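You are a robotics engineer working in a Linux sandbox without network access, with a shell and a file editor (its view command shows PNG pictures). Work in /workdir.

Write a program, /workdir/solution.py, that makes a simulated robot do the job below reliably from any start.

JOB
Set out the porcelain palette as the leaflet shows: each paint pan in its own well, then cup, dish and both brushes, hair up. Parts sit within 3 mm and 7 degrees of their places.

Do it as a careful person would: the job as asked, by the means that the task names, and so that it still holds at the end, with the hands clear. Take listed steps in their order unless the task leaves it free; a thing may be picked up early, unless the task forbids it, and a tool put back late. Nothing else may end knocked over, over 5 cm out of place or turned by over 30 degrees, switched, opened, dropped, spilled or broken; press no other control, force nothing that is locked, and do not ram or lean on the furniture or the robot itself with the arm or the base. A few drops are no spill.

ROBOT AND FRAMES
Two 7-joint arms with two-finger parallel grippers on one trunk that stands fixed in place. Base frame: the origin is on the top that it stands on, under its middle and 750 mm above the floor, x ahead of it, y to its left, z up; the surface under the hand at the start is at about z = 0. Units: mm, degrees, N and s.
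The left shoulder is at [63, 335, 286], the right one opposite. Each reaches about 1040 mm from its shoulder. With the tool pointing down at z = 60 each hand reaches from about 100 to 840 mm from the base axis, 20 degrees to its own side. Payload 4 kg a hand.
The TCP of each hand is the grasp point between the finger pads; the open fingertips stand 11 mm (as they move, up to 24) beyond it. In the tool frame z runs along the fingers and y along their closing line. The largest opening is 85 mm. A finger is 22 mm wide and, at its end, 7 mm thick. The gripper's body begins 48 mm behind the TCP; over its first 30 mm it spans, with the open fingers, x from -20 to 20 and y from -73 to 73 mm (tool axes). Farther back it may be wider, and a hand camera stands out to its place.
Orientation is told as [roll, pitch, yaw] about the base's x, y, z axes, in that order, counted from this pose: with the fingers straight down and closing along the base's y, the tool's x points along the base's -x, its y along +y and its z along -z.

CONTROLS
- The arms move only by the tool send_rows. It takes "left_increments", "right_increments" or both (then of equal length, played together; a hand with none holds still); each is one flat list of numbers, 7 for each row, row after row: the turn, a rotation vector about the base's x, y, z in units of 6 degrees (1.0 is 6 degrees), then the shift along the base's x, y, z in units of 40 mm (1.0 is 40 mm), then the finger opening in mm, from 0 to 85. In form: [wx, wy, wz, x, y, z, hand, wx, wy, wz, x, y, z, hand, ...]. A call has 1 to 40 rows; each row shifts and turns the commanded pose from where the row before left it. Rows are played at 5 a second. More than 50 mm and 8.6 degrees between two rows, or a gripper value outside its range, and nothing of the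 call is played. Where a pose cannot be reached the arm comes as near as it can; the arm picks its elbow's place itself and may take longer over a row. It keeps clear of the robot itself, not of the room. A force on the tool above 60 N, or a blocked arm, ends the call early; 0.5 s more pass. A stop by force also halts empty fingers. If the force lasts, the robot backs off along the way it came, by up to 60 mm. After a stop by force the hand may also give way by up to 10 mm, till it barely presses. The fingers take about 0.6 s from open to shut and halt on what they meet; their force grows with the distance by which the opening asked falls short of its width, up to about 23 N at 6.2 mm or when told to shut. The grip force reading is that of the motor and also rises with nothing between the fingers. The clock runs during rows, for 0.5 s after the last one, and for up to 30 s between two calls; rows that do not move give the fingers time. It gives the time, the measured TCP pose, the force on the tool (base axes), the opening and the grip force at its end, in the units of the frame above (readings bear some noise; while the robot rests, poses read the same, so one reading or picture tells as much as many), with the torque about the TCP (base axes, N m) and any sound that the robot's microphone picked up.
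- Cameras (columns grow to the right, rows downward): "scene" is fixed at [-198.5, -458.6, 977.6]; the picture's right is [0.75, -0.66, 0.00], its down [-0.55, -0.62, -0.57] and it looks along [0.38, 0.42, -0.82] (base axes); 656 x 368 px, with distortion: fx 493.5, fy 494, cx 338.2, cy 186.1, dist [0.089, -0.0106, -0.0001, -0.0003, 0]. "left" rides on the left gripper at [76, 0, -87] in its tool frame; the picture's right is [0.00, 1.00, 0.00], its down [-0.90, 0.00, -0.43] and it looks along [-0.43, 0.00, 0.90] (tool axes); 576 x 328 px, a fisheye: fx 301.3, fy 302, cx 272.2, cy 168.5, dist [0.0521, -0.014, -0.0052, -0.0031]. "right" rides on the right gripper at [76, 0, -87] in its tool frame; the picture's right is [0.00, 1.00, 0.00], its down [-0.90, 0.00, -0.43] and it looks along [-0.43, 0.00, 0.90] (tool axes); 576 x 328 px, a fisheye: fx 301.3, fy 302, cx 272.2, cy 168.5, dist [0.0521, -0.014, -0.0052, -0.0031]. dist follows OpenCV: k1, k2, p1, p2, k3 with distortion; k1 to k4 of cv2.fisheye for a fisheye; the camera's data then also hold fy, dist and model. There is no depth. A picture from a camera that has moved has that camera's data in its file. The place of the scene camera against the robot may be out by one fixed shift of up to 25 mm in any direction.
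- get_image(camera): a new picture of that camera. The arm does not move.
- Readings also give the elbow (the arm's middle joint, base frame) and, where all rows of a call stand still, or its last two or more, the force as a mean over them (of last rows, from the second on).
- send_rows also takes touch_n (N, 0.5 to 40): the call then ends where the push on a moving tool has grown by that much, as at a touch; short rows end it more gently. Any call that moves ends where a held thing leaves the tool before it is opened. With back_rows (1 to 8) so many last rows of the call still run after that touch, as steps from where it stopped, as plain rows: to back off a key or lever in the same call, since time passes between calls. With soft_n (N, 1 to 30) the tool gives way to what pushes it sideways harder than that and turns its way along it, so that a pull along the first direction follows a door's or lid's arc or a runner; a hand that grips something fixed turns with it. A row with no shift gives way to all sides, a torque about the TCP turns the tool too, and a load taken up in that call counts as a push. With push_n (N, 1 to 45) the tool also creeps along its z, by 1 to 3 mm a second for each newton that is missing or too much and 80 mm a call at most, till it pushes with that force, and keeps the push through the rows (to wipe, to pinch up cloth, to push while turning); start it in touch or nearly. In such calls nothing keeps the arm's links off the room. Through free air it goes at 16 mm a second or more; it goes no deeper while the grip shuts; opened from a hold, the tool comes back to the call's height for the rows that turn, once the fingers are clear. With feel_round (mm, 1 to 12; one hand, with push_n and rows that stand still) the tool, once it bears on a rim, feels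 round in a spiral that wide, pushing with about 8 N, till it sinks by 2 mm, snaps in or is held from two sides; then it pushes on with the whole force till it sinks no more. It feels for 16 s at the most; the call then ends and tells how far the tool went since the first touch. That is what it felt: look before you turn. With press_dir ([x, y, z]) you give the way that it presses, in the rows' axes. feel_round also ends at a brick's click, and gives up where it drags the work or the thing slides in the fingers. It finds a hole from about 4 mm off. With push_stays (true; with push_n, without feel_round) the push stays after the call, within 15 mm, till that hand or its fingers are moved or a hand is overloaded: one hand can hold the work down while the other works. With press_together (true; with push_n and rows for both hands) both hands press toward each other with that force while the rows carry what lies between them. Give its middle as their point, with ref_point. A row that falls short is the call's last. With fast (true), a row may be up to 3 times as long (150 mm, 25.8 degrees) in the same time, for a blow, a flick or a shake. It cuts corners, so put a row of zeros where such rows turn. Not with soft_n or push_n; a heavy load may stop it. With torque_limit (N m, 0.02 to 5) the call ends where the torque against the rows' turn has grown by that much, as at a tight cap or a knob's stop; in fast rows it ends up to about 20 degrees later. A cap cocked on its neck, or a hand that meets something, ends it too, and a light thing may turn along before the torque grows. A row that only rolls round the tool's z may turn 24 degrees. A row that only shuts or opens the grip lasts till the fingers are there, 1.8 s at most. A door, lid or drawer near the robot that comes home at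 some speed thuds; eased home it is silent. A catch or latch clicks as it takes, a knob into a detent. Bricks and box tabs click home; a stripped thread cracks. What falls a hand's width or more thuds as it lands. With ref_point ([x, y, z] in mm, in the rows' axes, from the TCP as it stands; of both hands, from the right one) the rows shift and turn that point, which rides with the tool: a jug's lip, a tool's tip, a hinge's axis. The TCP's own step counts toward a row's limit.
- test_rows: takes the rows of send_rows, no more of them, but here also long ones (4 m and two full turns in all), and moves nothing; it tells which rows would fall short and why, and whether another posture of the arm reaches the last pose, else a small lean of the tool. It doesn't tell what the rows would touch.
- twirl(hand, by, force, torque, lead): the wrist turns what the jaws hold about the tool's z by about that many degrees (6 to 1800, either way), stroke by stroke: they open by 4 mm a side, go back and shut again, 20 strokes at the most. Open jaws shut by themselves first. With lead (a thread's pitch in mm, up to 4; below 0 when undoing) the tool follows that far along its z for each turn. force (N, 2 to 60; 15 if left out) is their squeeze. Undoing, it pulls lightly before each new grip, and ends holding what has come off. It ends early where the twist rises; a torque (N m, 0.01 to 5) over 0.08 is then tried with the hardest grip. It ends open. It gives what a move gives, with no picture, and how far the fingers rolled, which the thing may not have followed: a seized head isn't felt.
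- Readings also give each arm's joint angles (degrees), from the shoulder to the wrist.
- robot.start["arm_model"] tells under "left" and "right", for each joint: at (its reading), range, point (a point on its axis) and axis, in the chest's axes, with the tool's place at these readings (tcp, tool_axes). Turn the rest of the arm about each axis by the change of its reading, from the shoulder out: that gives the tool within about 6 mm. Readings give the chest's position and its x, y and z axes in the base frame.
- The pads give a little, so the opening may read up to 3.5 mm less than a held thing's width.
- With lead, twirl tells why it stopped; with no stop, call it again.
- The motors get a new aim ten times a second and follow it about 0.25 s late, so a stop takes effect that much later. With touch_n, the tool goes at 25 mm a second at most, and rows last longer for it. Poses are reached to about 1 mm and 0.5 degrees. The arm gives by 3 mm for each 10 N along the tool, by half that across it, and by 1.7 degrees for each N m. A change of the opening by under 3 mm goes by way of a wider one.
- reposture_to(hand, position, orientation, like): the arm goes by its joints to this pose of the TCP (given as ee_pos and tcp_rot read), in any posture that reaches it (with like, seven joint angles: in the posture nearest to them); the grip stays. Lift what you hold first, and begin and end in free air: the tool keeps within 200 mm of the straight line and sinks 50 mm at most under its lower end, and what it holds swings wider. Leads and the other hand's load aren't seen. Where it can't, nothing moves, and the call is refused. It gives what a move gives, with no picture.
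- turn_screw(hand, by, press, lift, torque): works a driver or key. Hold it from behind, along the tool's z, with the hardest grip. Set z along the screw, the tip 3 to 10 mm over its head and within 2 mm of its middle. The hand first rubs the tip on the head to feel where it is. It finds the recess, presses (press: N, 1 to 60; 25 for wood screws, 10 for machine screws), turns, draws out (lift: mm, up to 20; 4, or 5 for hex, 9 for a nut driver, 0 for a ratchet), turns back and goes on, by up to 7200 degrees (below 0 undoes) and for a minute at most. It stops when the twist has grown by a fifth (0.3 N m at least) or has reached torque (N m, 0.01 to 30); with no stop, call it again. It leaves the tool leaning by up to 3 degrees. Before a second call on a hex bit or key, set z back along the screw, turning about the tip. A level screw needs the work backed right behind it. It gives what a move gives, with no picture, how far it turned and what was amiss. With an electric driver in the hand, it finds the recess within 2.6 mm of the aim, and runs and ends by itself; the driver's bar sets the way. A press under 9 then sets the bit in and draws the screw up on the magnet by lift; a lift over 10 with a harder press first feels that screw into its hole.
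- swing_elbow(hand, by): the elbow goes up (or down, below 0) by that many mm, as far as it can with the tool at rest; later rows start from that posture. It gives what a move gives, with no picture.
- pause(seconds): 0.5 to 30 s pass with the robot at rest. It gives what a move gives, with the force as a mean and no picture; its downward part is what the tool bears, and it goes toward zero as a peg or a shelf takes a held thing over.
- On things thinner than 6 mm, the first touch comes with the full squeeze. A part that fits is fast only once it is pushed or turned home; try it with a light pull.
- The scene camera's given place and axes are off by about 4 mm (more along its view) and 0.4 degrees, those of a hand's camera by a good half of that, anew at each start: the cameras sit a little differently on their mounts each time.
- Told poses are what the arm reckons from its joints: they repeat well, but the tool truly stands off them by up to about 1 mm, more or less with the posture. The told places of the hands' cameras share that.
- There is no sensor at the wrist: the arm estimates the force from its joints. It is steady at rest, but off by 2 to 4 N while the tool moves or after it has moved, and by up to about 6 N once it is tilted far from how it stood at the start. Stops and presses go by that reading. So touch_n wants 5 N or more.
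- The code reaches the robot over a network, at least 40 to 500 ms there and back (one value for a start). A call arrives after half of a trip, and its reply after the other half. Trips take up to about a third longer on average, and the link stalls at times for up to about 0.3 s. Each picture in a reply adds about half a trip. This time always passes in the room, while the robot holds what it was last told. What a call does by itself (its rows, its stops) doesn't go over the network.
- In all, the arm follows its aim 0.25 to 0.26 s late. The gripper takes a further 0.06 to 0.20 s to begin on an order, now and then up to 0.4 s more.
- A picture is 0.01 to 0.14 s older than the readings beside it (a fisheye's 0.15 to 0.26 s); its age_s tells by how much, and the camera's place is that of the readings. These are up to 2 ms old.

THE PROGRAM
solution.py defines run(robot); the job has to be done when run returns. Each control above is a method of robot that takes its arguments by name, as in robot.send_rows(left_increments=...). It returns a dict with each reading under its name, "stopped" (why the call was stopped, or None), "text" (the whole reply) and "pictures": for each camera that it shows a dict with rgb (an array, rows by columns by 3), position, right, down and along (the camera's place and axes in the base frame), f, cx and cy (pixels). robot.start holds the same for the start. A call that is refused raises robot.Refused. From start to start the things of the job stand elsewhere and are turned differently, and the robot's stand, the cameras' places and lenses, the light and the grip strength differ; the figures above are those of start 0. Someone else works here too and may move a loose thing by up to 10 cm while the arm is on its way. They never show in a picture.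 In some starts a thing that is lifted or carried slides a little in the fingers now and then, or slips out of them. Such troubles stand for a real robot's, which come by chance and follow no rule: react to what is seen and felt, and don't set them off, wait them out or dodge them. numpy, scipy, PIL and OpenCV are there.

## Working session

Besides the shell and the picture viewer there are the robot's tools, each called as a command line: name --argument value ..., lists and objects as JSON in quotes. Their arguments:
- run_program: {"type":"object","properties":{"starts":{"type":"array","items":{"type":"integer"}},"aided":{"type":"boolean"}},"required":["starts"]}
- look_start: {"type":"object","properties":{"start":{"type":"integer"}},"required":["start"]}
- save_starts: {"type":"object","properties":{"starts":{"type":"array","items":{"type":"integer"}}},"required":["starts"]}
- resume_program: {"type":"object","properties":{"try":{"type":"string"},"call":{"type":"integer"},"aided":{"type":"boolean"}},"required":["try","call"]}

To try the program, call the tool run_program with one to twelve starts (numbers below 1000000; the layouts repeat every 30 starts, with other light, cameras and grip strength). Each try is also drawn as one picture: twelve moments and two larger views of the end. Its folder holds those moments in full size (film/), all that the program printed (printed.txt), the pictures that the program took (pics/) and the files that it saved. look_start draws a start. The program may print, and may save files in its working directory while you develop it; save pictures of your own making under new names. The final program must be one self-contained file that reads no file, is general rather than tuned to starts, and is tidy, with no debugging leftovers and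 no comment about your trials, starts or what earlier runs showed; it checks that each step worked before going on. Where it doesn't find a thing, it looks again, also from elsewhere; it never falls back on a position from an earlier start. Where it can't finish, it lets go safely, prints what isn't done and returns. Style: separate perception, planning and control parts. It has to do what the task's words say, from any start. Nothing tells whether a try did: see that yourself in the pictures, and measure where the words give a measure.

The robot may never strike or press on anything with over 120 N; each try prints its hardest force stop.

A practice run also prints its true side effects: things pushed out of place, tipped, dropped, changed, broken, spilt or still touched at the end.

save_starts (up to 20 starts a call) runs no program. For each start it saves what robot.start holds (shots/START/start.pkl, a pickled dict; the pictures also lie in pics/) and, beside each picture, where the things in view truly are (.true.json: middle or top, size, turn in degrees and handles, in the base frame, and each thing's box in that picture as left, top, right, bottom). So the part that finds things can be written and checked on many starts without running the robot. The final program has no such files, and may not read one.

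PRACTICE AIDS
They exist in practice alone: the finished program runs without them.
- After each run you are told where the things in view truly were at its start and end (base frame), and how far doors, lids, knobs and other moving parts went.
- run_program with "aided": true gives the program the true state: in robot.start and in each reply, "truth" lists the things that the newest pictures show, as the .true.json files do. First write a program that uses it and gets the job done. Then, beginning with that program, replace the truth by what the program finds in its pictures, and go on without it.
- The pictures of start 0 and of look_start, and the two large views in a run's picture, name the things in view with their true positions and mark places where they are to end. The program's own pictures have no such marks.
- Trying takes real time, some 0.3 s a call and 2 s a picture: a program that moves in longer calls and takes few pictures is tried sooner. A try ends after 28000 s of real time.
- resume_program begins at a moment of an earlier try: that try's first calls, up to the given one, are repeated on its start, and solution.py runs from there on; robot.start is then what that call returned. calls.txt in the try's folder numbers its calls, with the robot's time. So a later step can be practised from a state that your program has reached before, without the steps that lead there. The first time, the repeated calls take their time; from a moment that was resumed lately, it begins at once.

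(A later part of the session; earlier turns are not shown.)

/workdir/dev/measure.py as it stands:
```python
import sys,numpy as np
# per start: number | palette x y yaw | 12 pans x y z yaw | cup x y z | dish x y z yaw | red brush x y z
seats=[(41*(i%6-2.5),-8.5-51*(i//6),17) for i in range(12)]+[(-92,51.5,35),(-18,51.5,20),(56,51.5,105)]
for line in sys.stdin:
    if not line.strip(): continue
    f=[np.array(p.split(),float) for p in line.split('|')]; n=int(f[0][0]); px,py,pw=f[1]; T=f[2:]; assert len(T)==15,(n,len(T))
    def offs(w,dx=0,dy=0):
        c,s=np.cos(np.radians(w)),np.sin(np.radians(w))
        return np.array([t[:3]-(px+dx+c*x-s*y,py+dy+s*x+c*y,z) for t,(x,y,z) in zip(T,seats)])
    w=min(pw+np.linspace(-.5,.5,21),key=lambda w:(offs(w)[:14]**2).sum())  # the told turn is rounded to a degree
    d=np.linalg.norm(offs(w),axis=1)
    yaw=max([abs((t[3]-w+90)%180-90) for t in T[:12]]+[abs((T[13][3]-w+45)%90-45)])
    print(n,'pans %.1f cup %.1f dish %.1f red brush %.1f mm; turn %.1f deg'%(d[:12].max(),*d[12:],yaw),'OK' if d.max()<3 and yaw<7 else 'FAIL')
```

```bash
cd /workdir/dev && cat > m044.txt <<'EOF'
273|388 62 -91|382 164 17 88|381 123 17 89|379 82 17 88|378 41 17 -91|377 0 17 -91|376 -41 17 89|331 166 17 -91|330 125 17 88|328 84 17 88|328 42 17 -92|326 1 17 -91|325 -39 17 89|441 152 35|439 78 20 -91|438 4 105
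274|309 -25 21|216 -70 17 -159|254 -55 17 -159|292 -40 17 -159|331 -26 17 -160|369 -11 17 -160|407 3 17 21|234 -117 17 21|272 -102 17 -159|310 -88 17 21|348 -73 17 -159|387 -59 17 21|425 -44 17 21|204 -10 35|273 16 20 21|343 44 105
275|370 -140 -90|361 -38 17 90|361 -79 17 90|361 -119 17 90|361 -160 17 -90|361 -202 17 -90|361 -242 17 -90|310 -37 17 90|310 -78 17 -90|310 -119 17 90|310 -161 17 -90|310 -201 17 90|310 -243 17 90|422 -47 35|421 -122 20 -90|421 -195 105
276|292 150 -79|265 249 17 101|272 209 17 101|280 168 17 -80|288 128 17 -80|295 88 17 100|303 47 17 -79|214 240 17 -79|222 199 17 101|229 159 17 101|237 119 17 101|246 78 17 -79|253 38 17 -79|325 250 35|339 177 20 101|353 105 105
277|381 100 -10|279 109 17 170|319 102 17 171|360 95 17 -9|400 88 17 170|440 81 17 -10|481 74 17 170|271 58 17 170|311 52 17 -10|352 45 17 170|392 37 17 -10|432 31 17 -9|472 24 17 -9|299 165 35|372 153 20 -100|445 142 105
278|350 2 -80|324 101 17 -80|330 61 17 100|337 20 17 100|345 -20 17 -80|352 -60 17 -80|360 -101 17 100|273 93 17 -80|280 52 17 101|288 11 17 -80|295 -29 17 -80|302 -69 17 -80|309 -109 17 100|384 101 35|398 28 20 10|410 -44 105
279|331 35 -90|323 137 17 90|323 96 17 90|323 55 17 90|323 14 17 89|322 -26 17 -90|322 -68 17 90|271 137 17 90|271 96 17 90|272 55 17 -90|271 14 17 -91|271 -26 17 -90|271 -67 17 90|382 126 35|383 53 20 -90|383 -21 105
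280|381 136 -175|482 153 17 5|442 149 17 -175|401 146 17 -175|360 142 17 -175|319 139 17 5|278 135 17 -175|478 203 17 -175|438 200 17 5|397 197 17 5|356 193 17 5|315 190 17 5|274 186 17 5|477 92 35|403 86 20 -175|330 79 105
281|319 38 174|422 36 17 -6|381 41 17 -6|340 44 17 174|299 49 17 -6|258 53 17 -6|217 57 17 -6|427 87 17 -6|386 91 17 -6|345 95 17 -6|304 99 17 174|263 104 17 -6|223 107 17 175|404 -22 35|332 -15 20 84|257 -7 105
EOF
python3 measure.py < m044.txt; mapfile -t A < <(awk -F'|' '{print $1" "$2}' m044.txt); python3 brushes.py 044 "${A[@]}"; echo; grep -H . ../runs/04[234]_start*/printed.txt | grep -v "set out"
```

```text
273 pans 1.4 cup 1.1 dish 1.2 red brush 0.7 mm; turn 0.5 deg OK
274 pans 1.3 cup 0.9 dish 1.2 red brush 1.0 mm; turn 0.8 deg OK
275 pans 0.8 cup 1.1 dish 0.5 red brush 1.1 mm; turn 0.1 deg OK
276 pans 0.9 cup 0.3 dish 0.4 red brush 0.3 mm; turn 0.9 deg OK
277 pans 1.1 cup 1.0 dish 0.8 red brush 0.5 mm; turn 0.5 deg OK
278 pans 1.2 cup 0.8 dish 0.9 red brush 0.6 mm; turn 0.9 deg OK
279 pans 0.8 cup 1.1 dish 0.5 red brush 0.6 mm; turn 1.0 deg OK
280 pans 1.0 cup 0.3 dish 0.3 red brush 1.2 mm; turn 0.2 deg OK
281 pans 1.0 cup 1.5 dish 0.2 red brush 1.3 mm; turn 0.7 deg OK
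273 | red brush: 4 views, middle off 1.0 mm (last 1.0), z -0.4, lean 0.6 | black brush: 2 views, middle off 0.4 mm (last 0.6), z -0.0, lean 0.3
274 | red brush: 5 views, middle off 0.5 mm (last 0.3), z -0.4, lean 0.3 | black brush: 3 views, middle off 1.0 mm (last 0.3), z -0.1, lean 0.5
275 | red brush: 9 views, middle off 1.2 mm (last 0.6), z -0.1, lean 0.7 | black brush: 6 views, middle off 1.4 mm (last 0.2), z +1.2, lean 0.8
276 | red brush: 4 views, middle off 1.1 mm (last 1.2), z -0.4, lean 0.7 | black brush: 3 views, middle off 1.4 mm (last 1.4), z -0.6, lean 0.8
277 | red brush: 6 views, middle off 1.0 mm (last 0.6), z +0.5, lean 0.7 | black brush: 1 views, middle off 1.8 mm (last 1.8), z +0.6, lean 1.0
278 | red brush: 7 views, middle off 0.5 mm (last 0.5), z +0.4, lean 0.3 | black brush: 4 views, middle off 1.4 mm (last 5.2), z -0.1, lean 0.9
279 | red brush: 3 views, middle off 0.9 mm (last 0.9), z -0.8, lean 0.6 | black brush: 2 views, middle off 0.9 mm (last 0.3), z -0.4, lean 0.5
280 | red brush: 5 views, middle off 0.6 mm (last 0.9), z +0.3, lean 0.3 | black brush: 3 views, middle off 0.8 mm (last 0.3), z -0.4, lean 0.4
281 | red brush: 5 views, middle off 0.3 mm (last 0.7), z +0.4, lean 0.2 | black brush: 3 views, middle off 0.2 mm (last 0.1), z +0.7, lean 0.2

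../runs/042_start253/printed.txt:pink pan: the fingers closed to 0.0 mm
../runs/042_start253/printed.txt:purple pan: it slipped from the fingers
../runs/042_start254/printed.txt:red pan: the fingers closed to 0.0 mm
../runs/042_start255/printed.txt:black pan: the fingers closed to 0.0 mm
../runs/042_start258/printed.txt:cup: it slipped from the fingers
../runs/042_start260/printed.txt:cup: it slipped from the fingers
../runs/043_start264/printed.txt:red pan: it slipped from the fingers
../runs/043_start268/printed.txt:yellow pan: the fingers closed to 0.0 mm
../runs/043_start272/printed.txt:yellow pan: the fingers closed to 0.0 mm
../runs/043_start272/printed.txt:dish: it slipped from the fingers
../runs/044_start274/printed.txt:green pan: it slipped from the fingers
../runs/044_start274/printed.txt:black pan: the fingers closed to 0.0 mm
../runs/044_start276/printed.txt:teal pan: it doesn't go into its seat
../runs/044_start277/printed.txt:blue pan: the fingers closed to 0.0 mm
../runs/044_start279/printed.txt:pink pan: the fingers closed to 0.0 mm
../runs/044_start280/printed.txt:teal pan: it slipped from the fingers
../runs/044_start281/printed.txt:green pan: the fingers closed to 0.0 mm
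```

View /workdir/runs/044_start276/film.png

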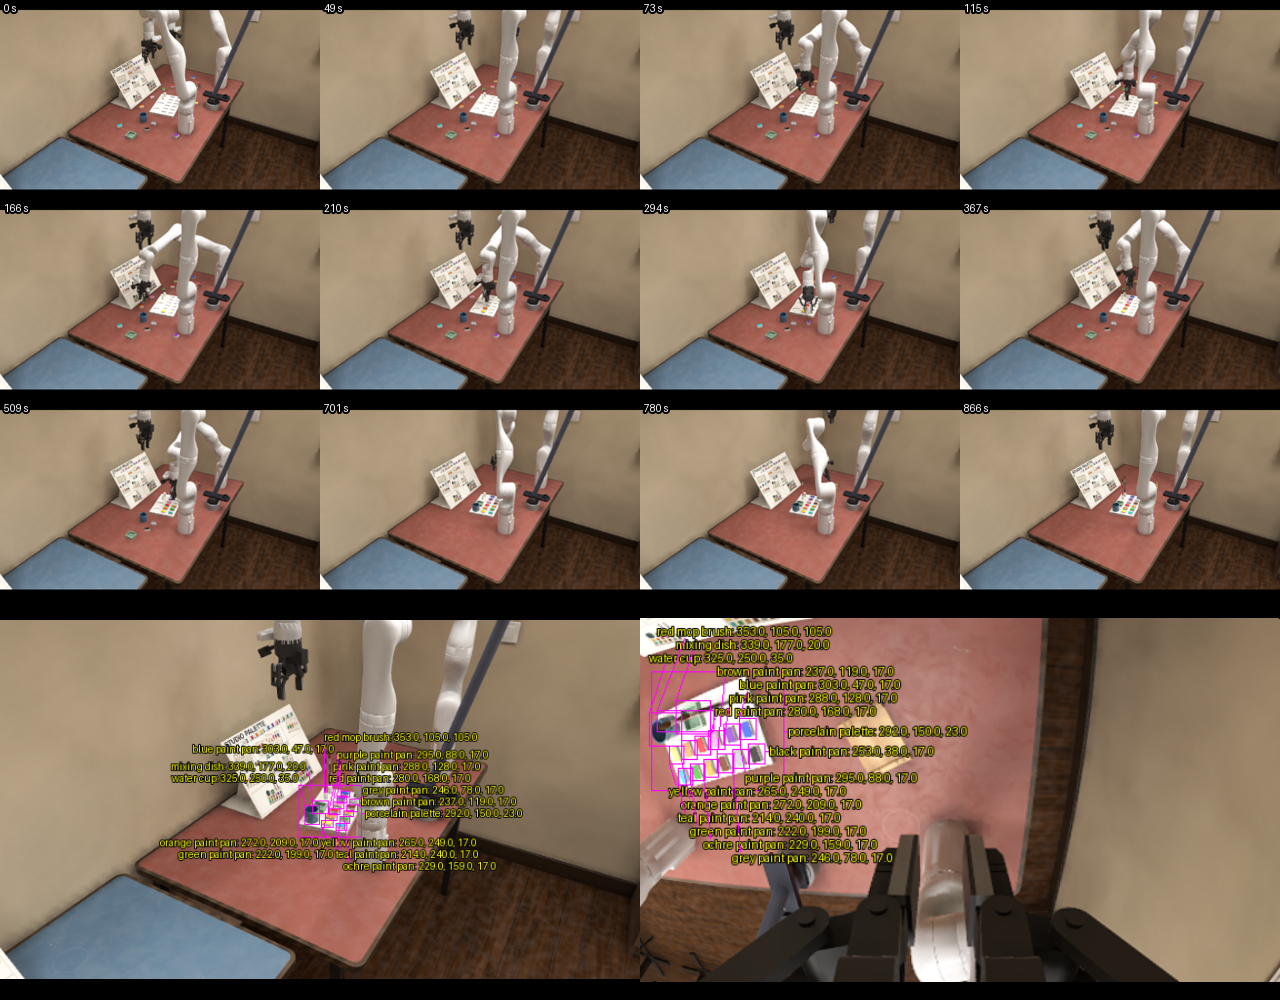

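```bash
cd /workdir/dev && python3 brushes2.py 044 "278 350 2 -80" "277 381 100 -10" 2>&1 | awk '$8>=0.6' | tail -30; cd /workdir; cmp solution.py dev/frozen_v4.py && echo same; grep -nE "open\(|imread|imwrite|pickle|np\.load|np\.save|truth|TODO|debug" solution.py; grep -niE "#.*(start [0-9]|trial|earlier run|tries)" solution.py; python3 -m py_compile solution.py && echo compiles
```

```text
278 424_left.png pal 0.86 344 tilt 0.2 brush 0.26 10 off [-3.1 -0.4 -4.4] aside -2.1 ray [ 0.42  0.49 -0.76] dist 255
278 427_left.png pal 0.79 298 tilt 0.2 brush 0.23 8 off [-0.4  0.5 -0. ] aside 0.7 ray [-0.58 -0.34 -0.74] dist 262
278 431_left.png pal 0.95 185 tilt 0.3 brush 0.0 0 off [ 0.  0. -0.] aside 0.0 ray [ 0.63 -0.6  -0.49] dist 209
278 434_left.png pal 0.97 258 tilt 0.2 brush 0.0 0 off [0. 0. 0.] aside 0.0 ray [ 0.22 -0.79 -0.57] dist 178
278 437_left.png pal 0.97 375 tilt 0.1 brush 0.18 2 off [-0.4 -0.1 -0. ] aside 0.4 ray [ 0.11 -0.9  -0.43] dist 239
278 440_left.png pal 0.87 284 tilt 0.4 brush 0.43 9 off [ 1.3 -6.2 -0.2] aside 6.3 ray [ 0.81  0.23 -0.54] dist 188
278 443_left.png pal 0.94 329 tilt 0.2 brush 0.18 7 off [ 0.6 -1.7 -0.1] aside 1.8 ray [ 0.58  0.33 -0.74] dist 138
278 446_left.png pal 0.95 355 tilt 0.3 brush 0.0 0 off [0. 0. 0.] aside 0.0 ray [ 0.38 -0.36 -0.85] dist 121
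278 472_right.png pal 0.7 151 tilt 0.1 brush 0.27 14 off [6.4 3.  0.9] aside -7.1 ray [ 0.33 -0.72 -0.61] dist 201
278 475_right.png pal 0.85 144 tilt 0.3 brush 0.0 0 off [0. 0. 0.] aside 0.0 ray [-0.03  0.86 -0.52] dist 254
278 485_right.png pal 0.77 295 tilt 0.2 brush 0.31 17 off [ 2.9  0.9 -0.9] aside 2.9 ray [-0.29  0.49 -0.82] dist 190
278 493_right.png pal 0.81 320 tilt 0.2 brush 0.98 55 off [ 0.6 -1.8  2.8] aside -0.4 ray [-0.34  0.58 -0.74] dist 170
278 501_right.png pal 0.78 318 tilt 0.1 brush 0.98 55 off [-0.9 -0.4 -0.2] aside 0.1 ray [-0.57 -0.34 -0.75] dist 260
278 504_right.png pal 0.93 399 tilt 0.1 brush 0.98 55 off [-0.4 -0.8  0. ] aside 0.7 ray [ 0.28 -0.81 -0.52] dist 375
278 507_right.png pal 0.97 272 tilt 0.3 brush 0.0 0 off [ 0.  0. -0.] aside 0.0 ray [ 0.52  0.23 -0.82] dist 124
278 511_right.png pal 0.91 245 tilt 0.1 brush 0.82 40 off [-4.1  3.2 -0.7] aside 0.5 ray [ 0.54 -0.52 -0.67] dist 152
278 514_right.png pal 0.91 269 tilt 0.2 brush 0.0 0 off [0. 0. 0.] aside 0.0 ray [ 0.75 -0.41 -0.51] dist 199
277 384_right.png pal 0.67 124 tilt 0.8 brush 0.1 3 off [ 3.6  9.5 -2.1] aside -10.1 ray [ 0.82 -0.38 -0.42] dist 234
277 390_right.png pal 0.82 225 tilt 0.3 brush 0.1 4 off [ 1.9  5.1 -0.3] aside -5.5 ray [ 0.8  -0.32 -0.51] dist 242
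277 393_right.png pal 0.9 382 tilt 0.3 brush 0.61 33 off [-3.  -0.7 -1.4] aside 3.1 ray [-0.   -0.02 -1.  ] dist 196
277 396_right.png pal 0.9 384 tilt 0.4 brush 0.11 6 off [0.1 0.  0. ] aside -0.1 ray [ 0.51 -0.32 -0.8 ] dist 248
277 420_left.png pal 0.83 334 tilt 0.2 brush 0.14 3 off [-0.  0.  0.] aside -0.0 ray [ 0.21  0.77 -0.6 ] dist 327
277 423_left.png pal 0.87 282 tilt 0.3 brush 0.48 10 off [-0.8 -3.9  3.5] aside -3.3 ray [-0.44 -0.19 -0.88] dist 228
277 439_right.png pal 0.66 141 tilt 0.5 brush 0.24 14 off [3.2 3.8 6.3] aside -4.4 ray [ 0.68 -0.16 -0.72] dist 219
277 446_right.png pal 0.8 186 tilt 0.6 brush 0.37 19 off [-0.2 -2.2  0.4] aside 2.2 ray [ 0.77 -0.18 -0.62] dist 203
277 454_right.png pal 0.82 191 tilt 0.5 brush 0.39 19 off [-1.1 -1.9 -3.2] aside 2.2 ray [ 0.77 -0.18 -0.62] dist 203
277 467_right.png pal 0.68 151 tilt 0.7 brush 0.38 21 off [1.2 2.4 3.3] aside 1.8 ray [-0.14  0.54 -0.83] dist 193
277 475_right.png pal 0.79 201 tilt 0.9 brush 0.86 48 off [0.9 1.5 0.7] aside 1.3 ray [-0.18  0.64 -0.75] dist 173
277 482_right.png pal 0.85 363 tilt 0.3 brush 0.21 12 off [-5.5  0.4  0.3] aside 5.4 ray [-0.   -0.02 -1.  ] dist 196
277 485_right.png pal 0.91 406 tilt 0.4 brush 0.84 27 off [ 0.7  0.3 -0.3] aside -0.5 ray [ 0.62 -0.25 -0.75] dist 263
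same
compiles
```

View /workdir/view/a.png

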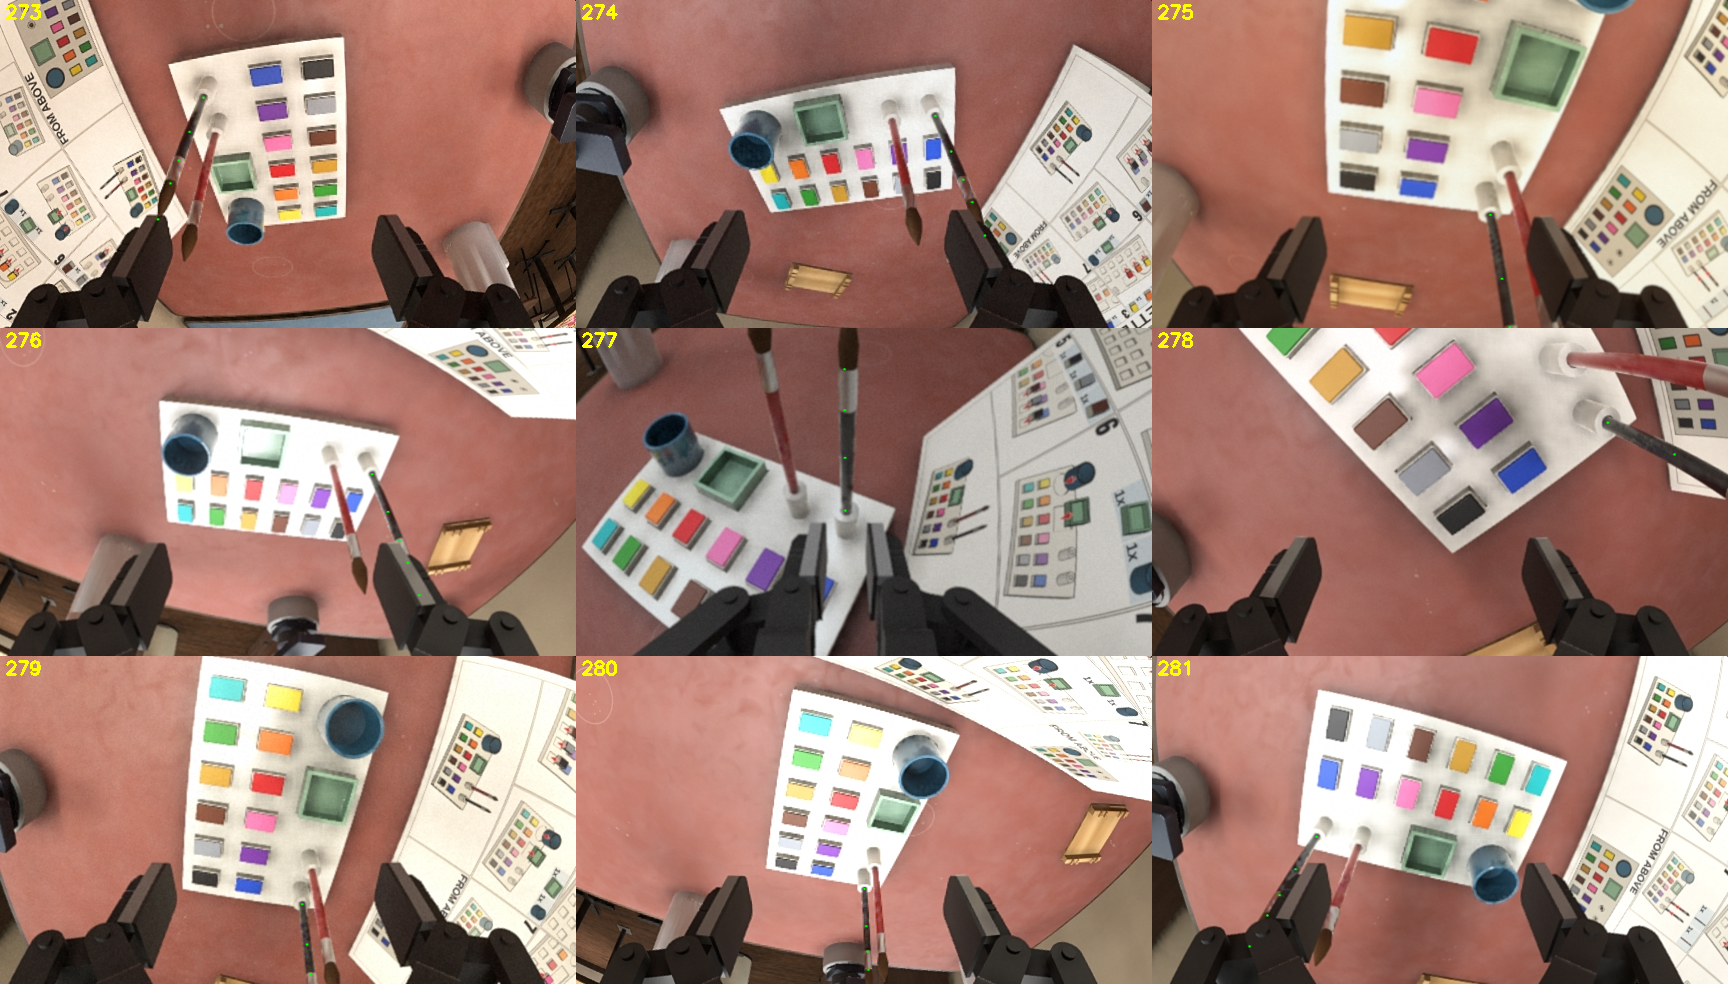

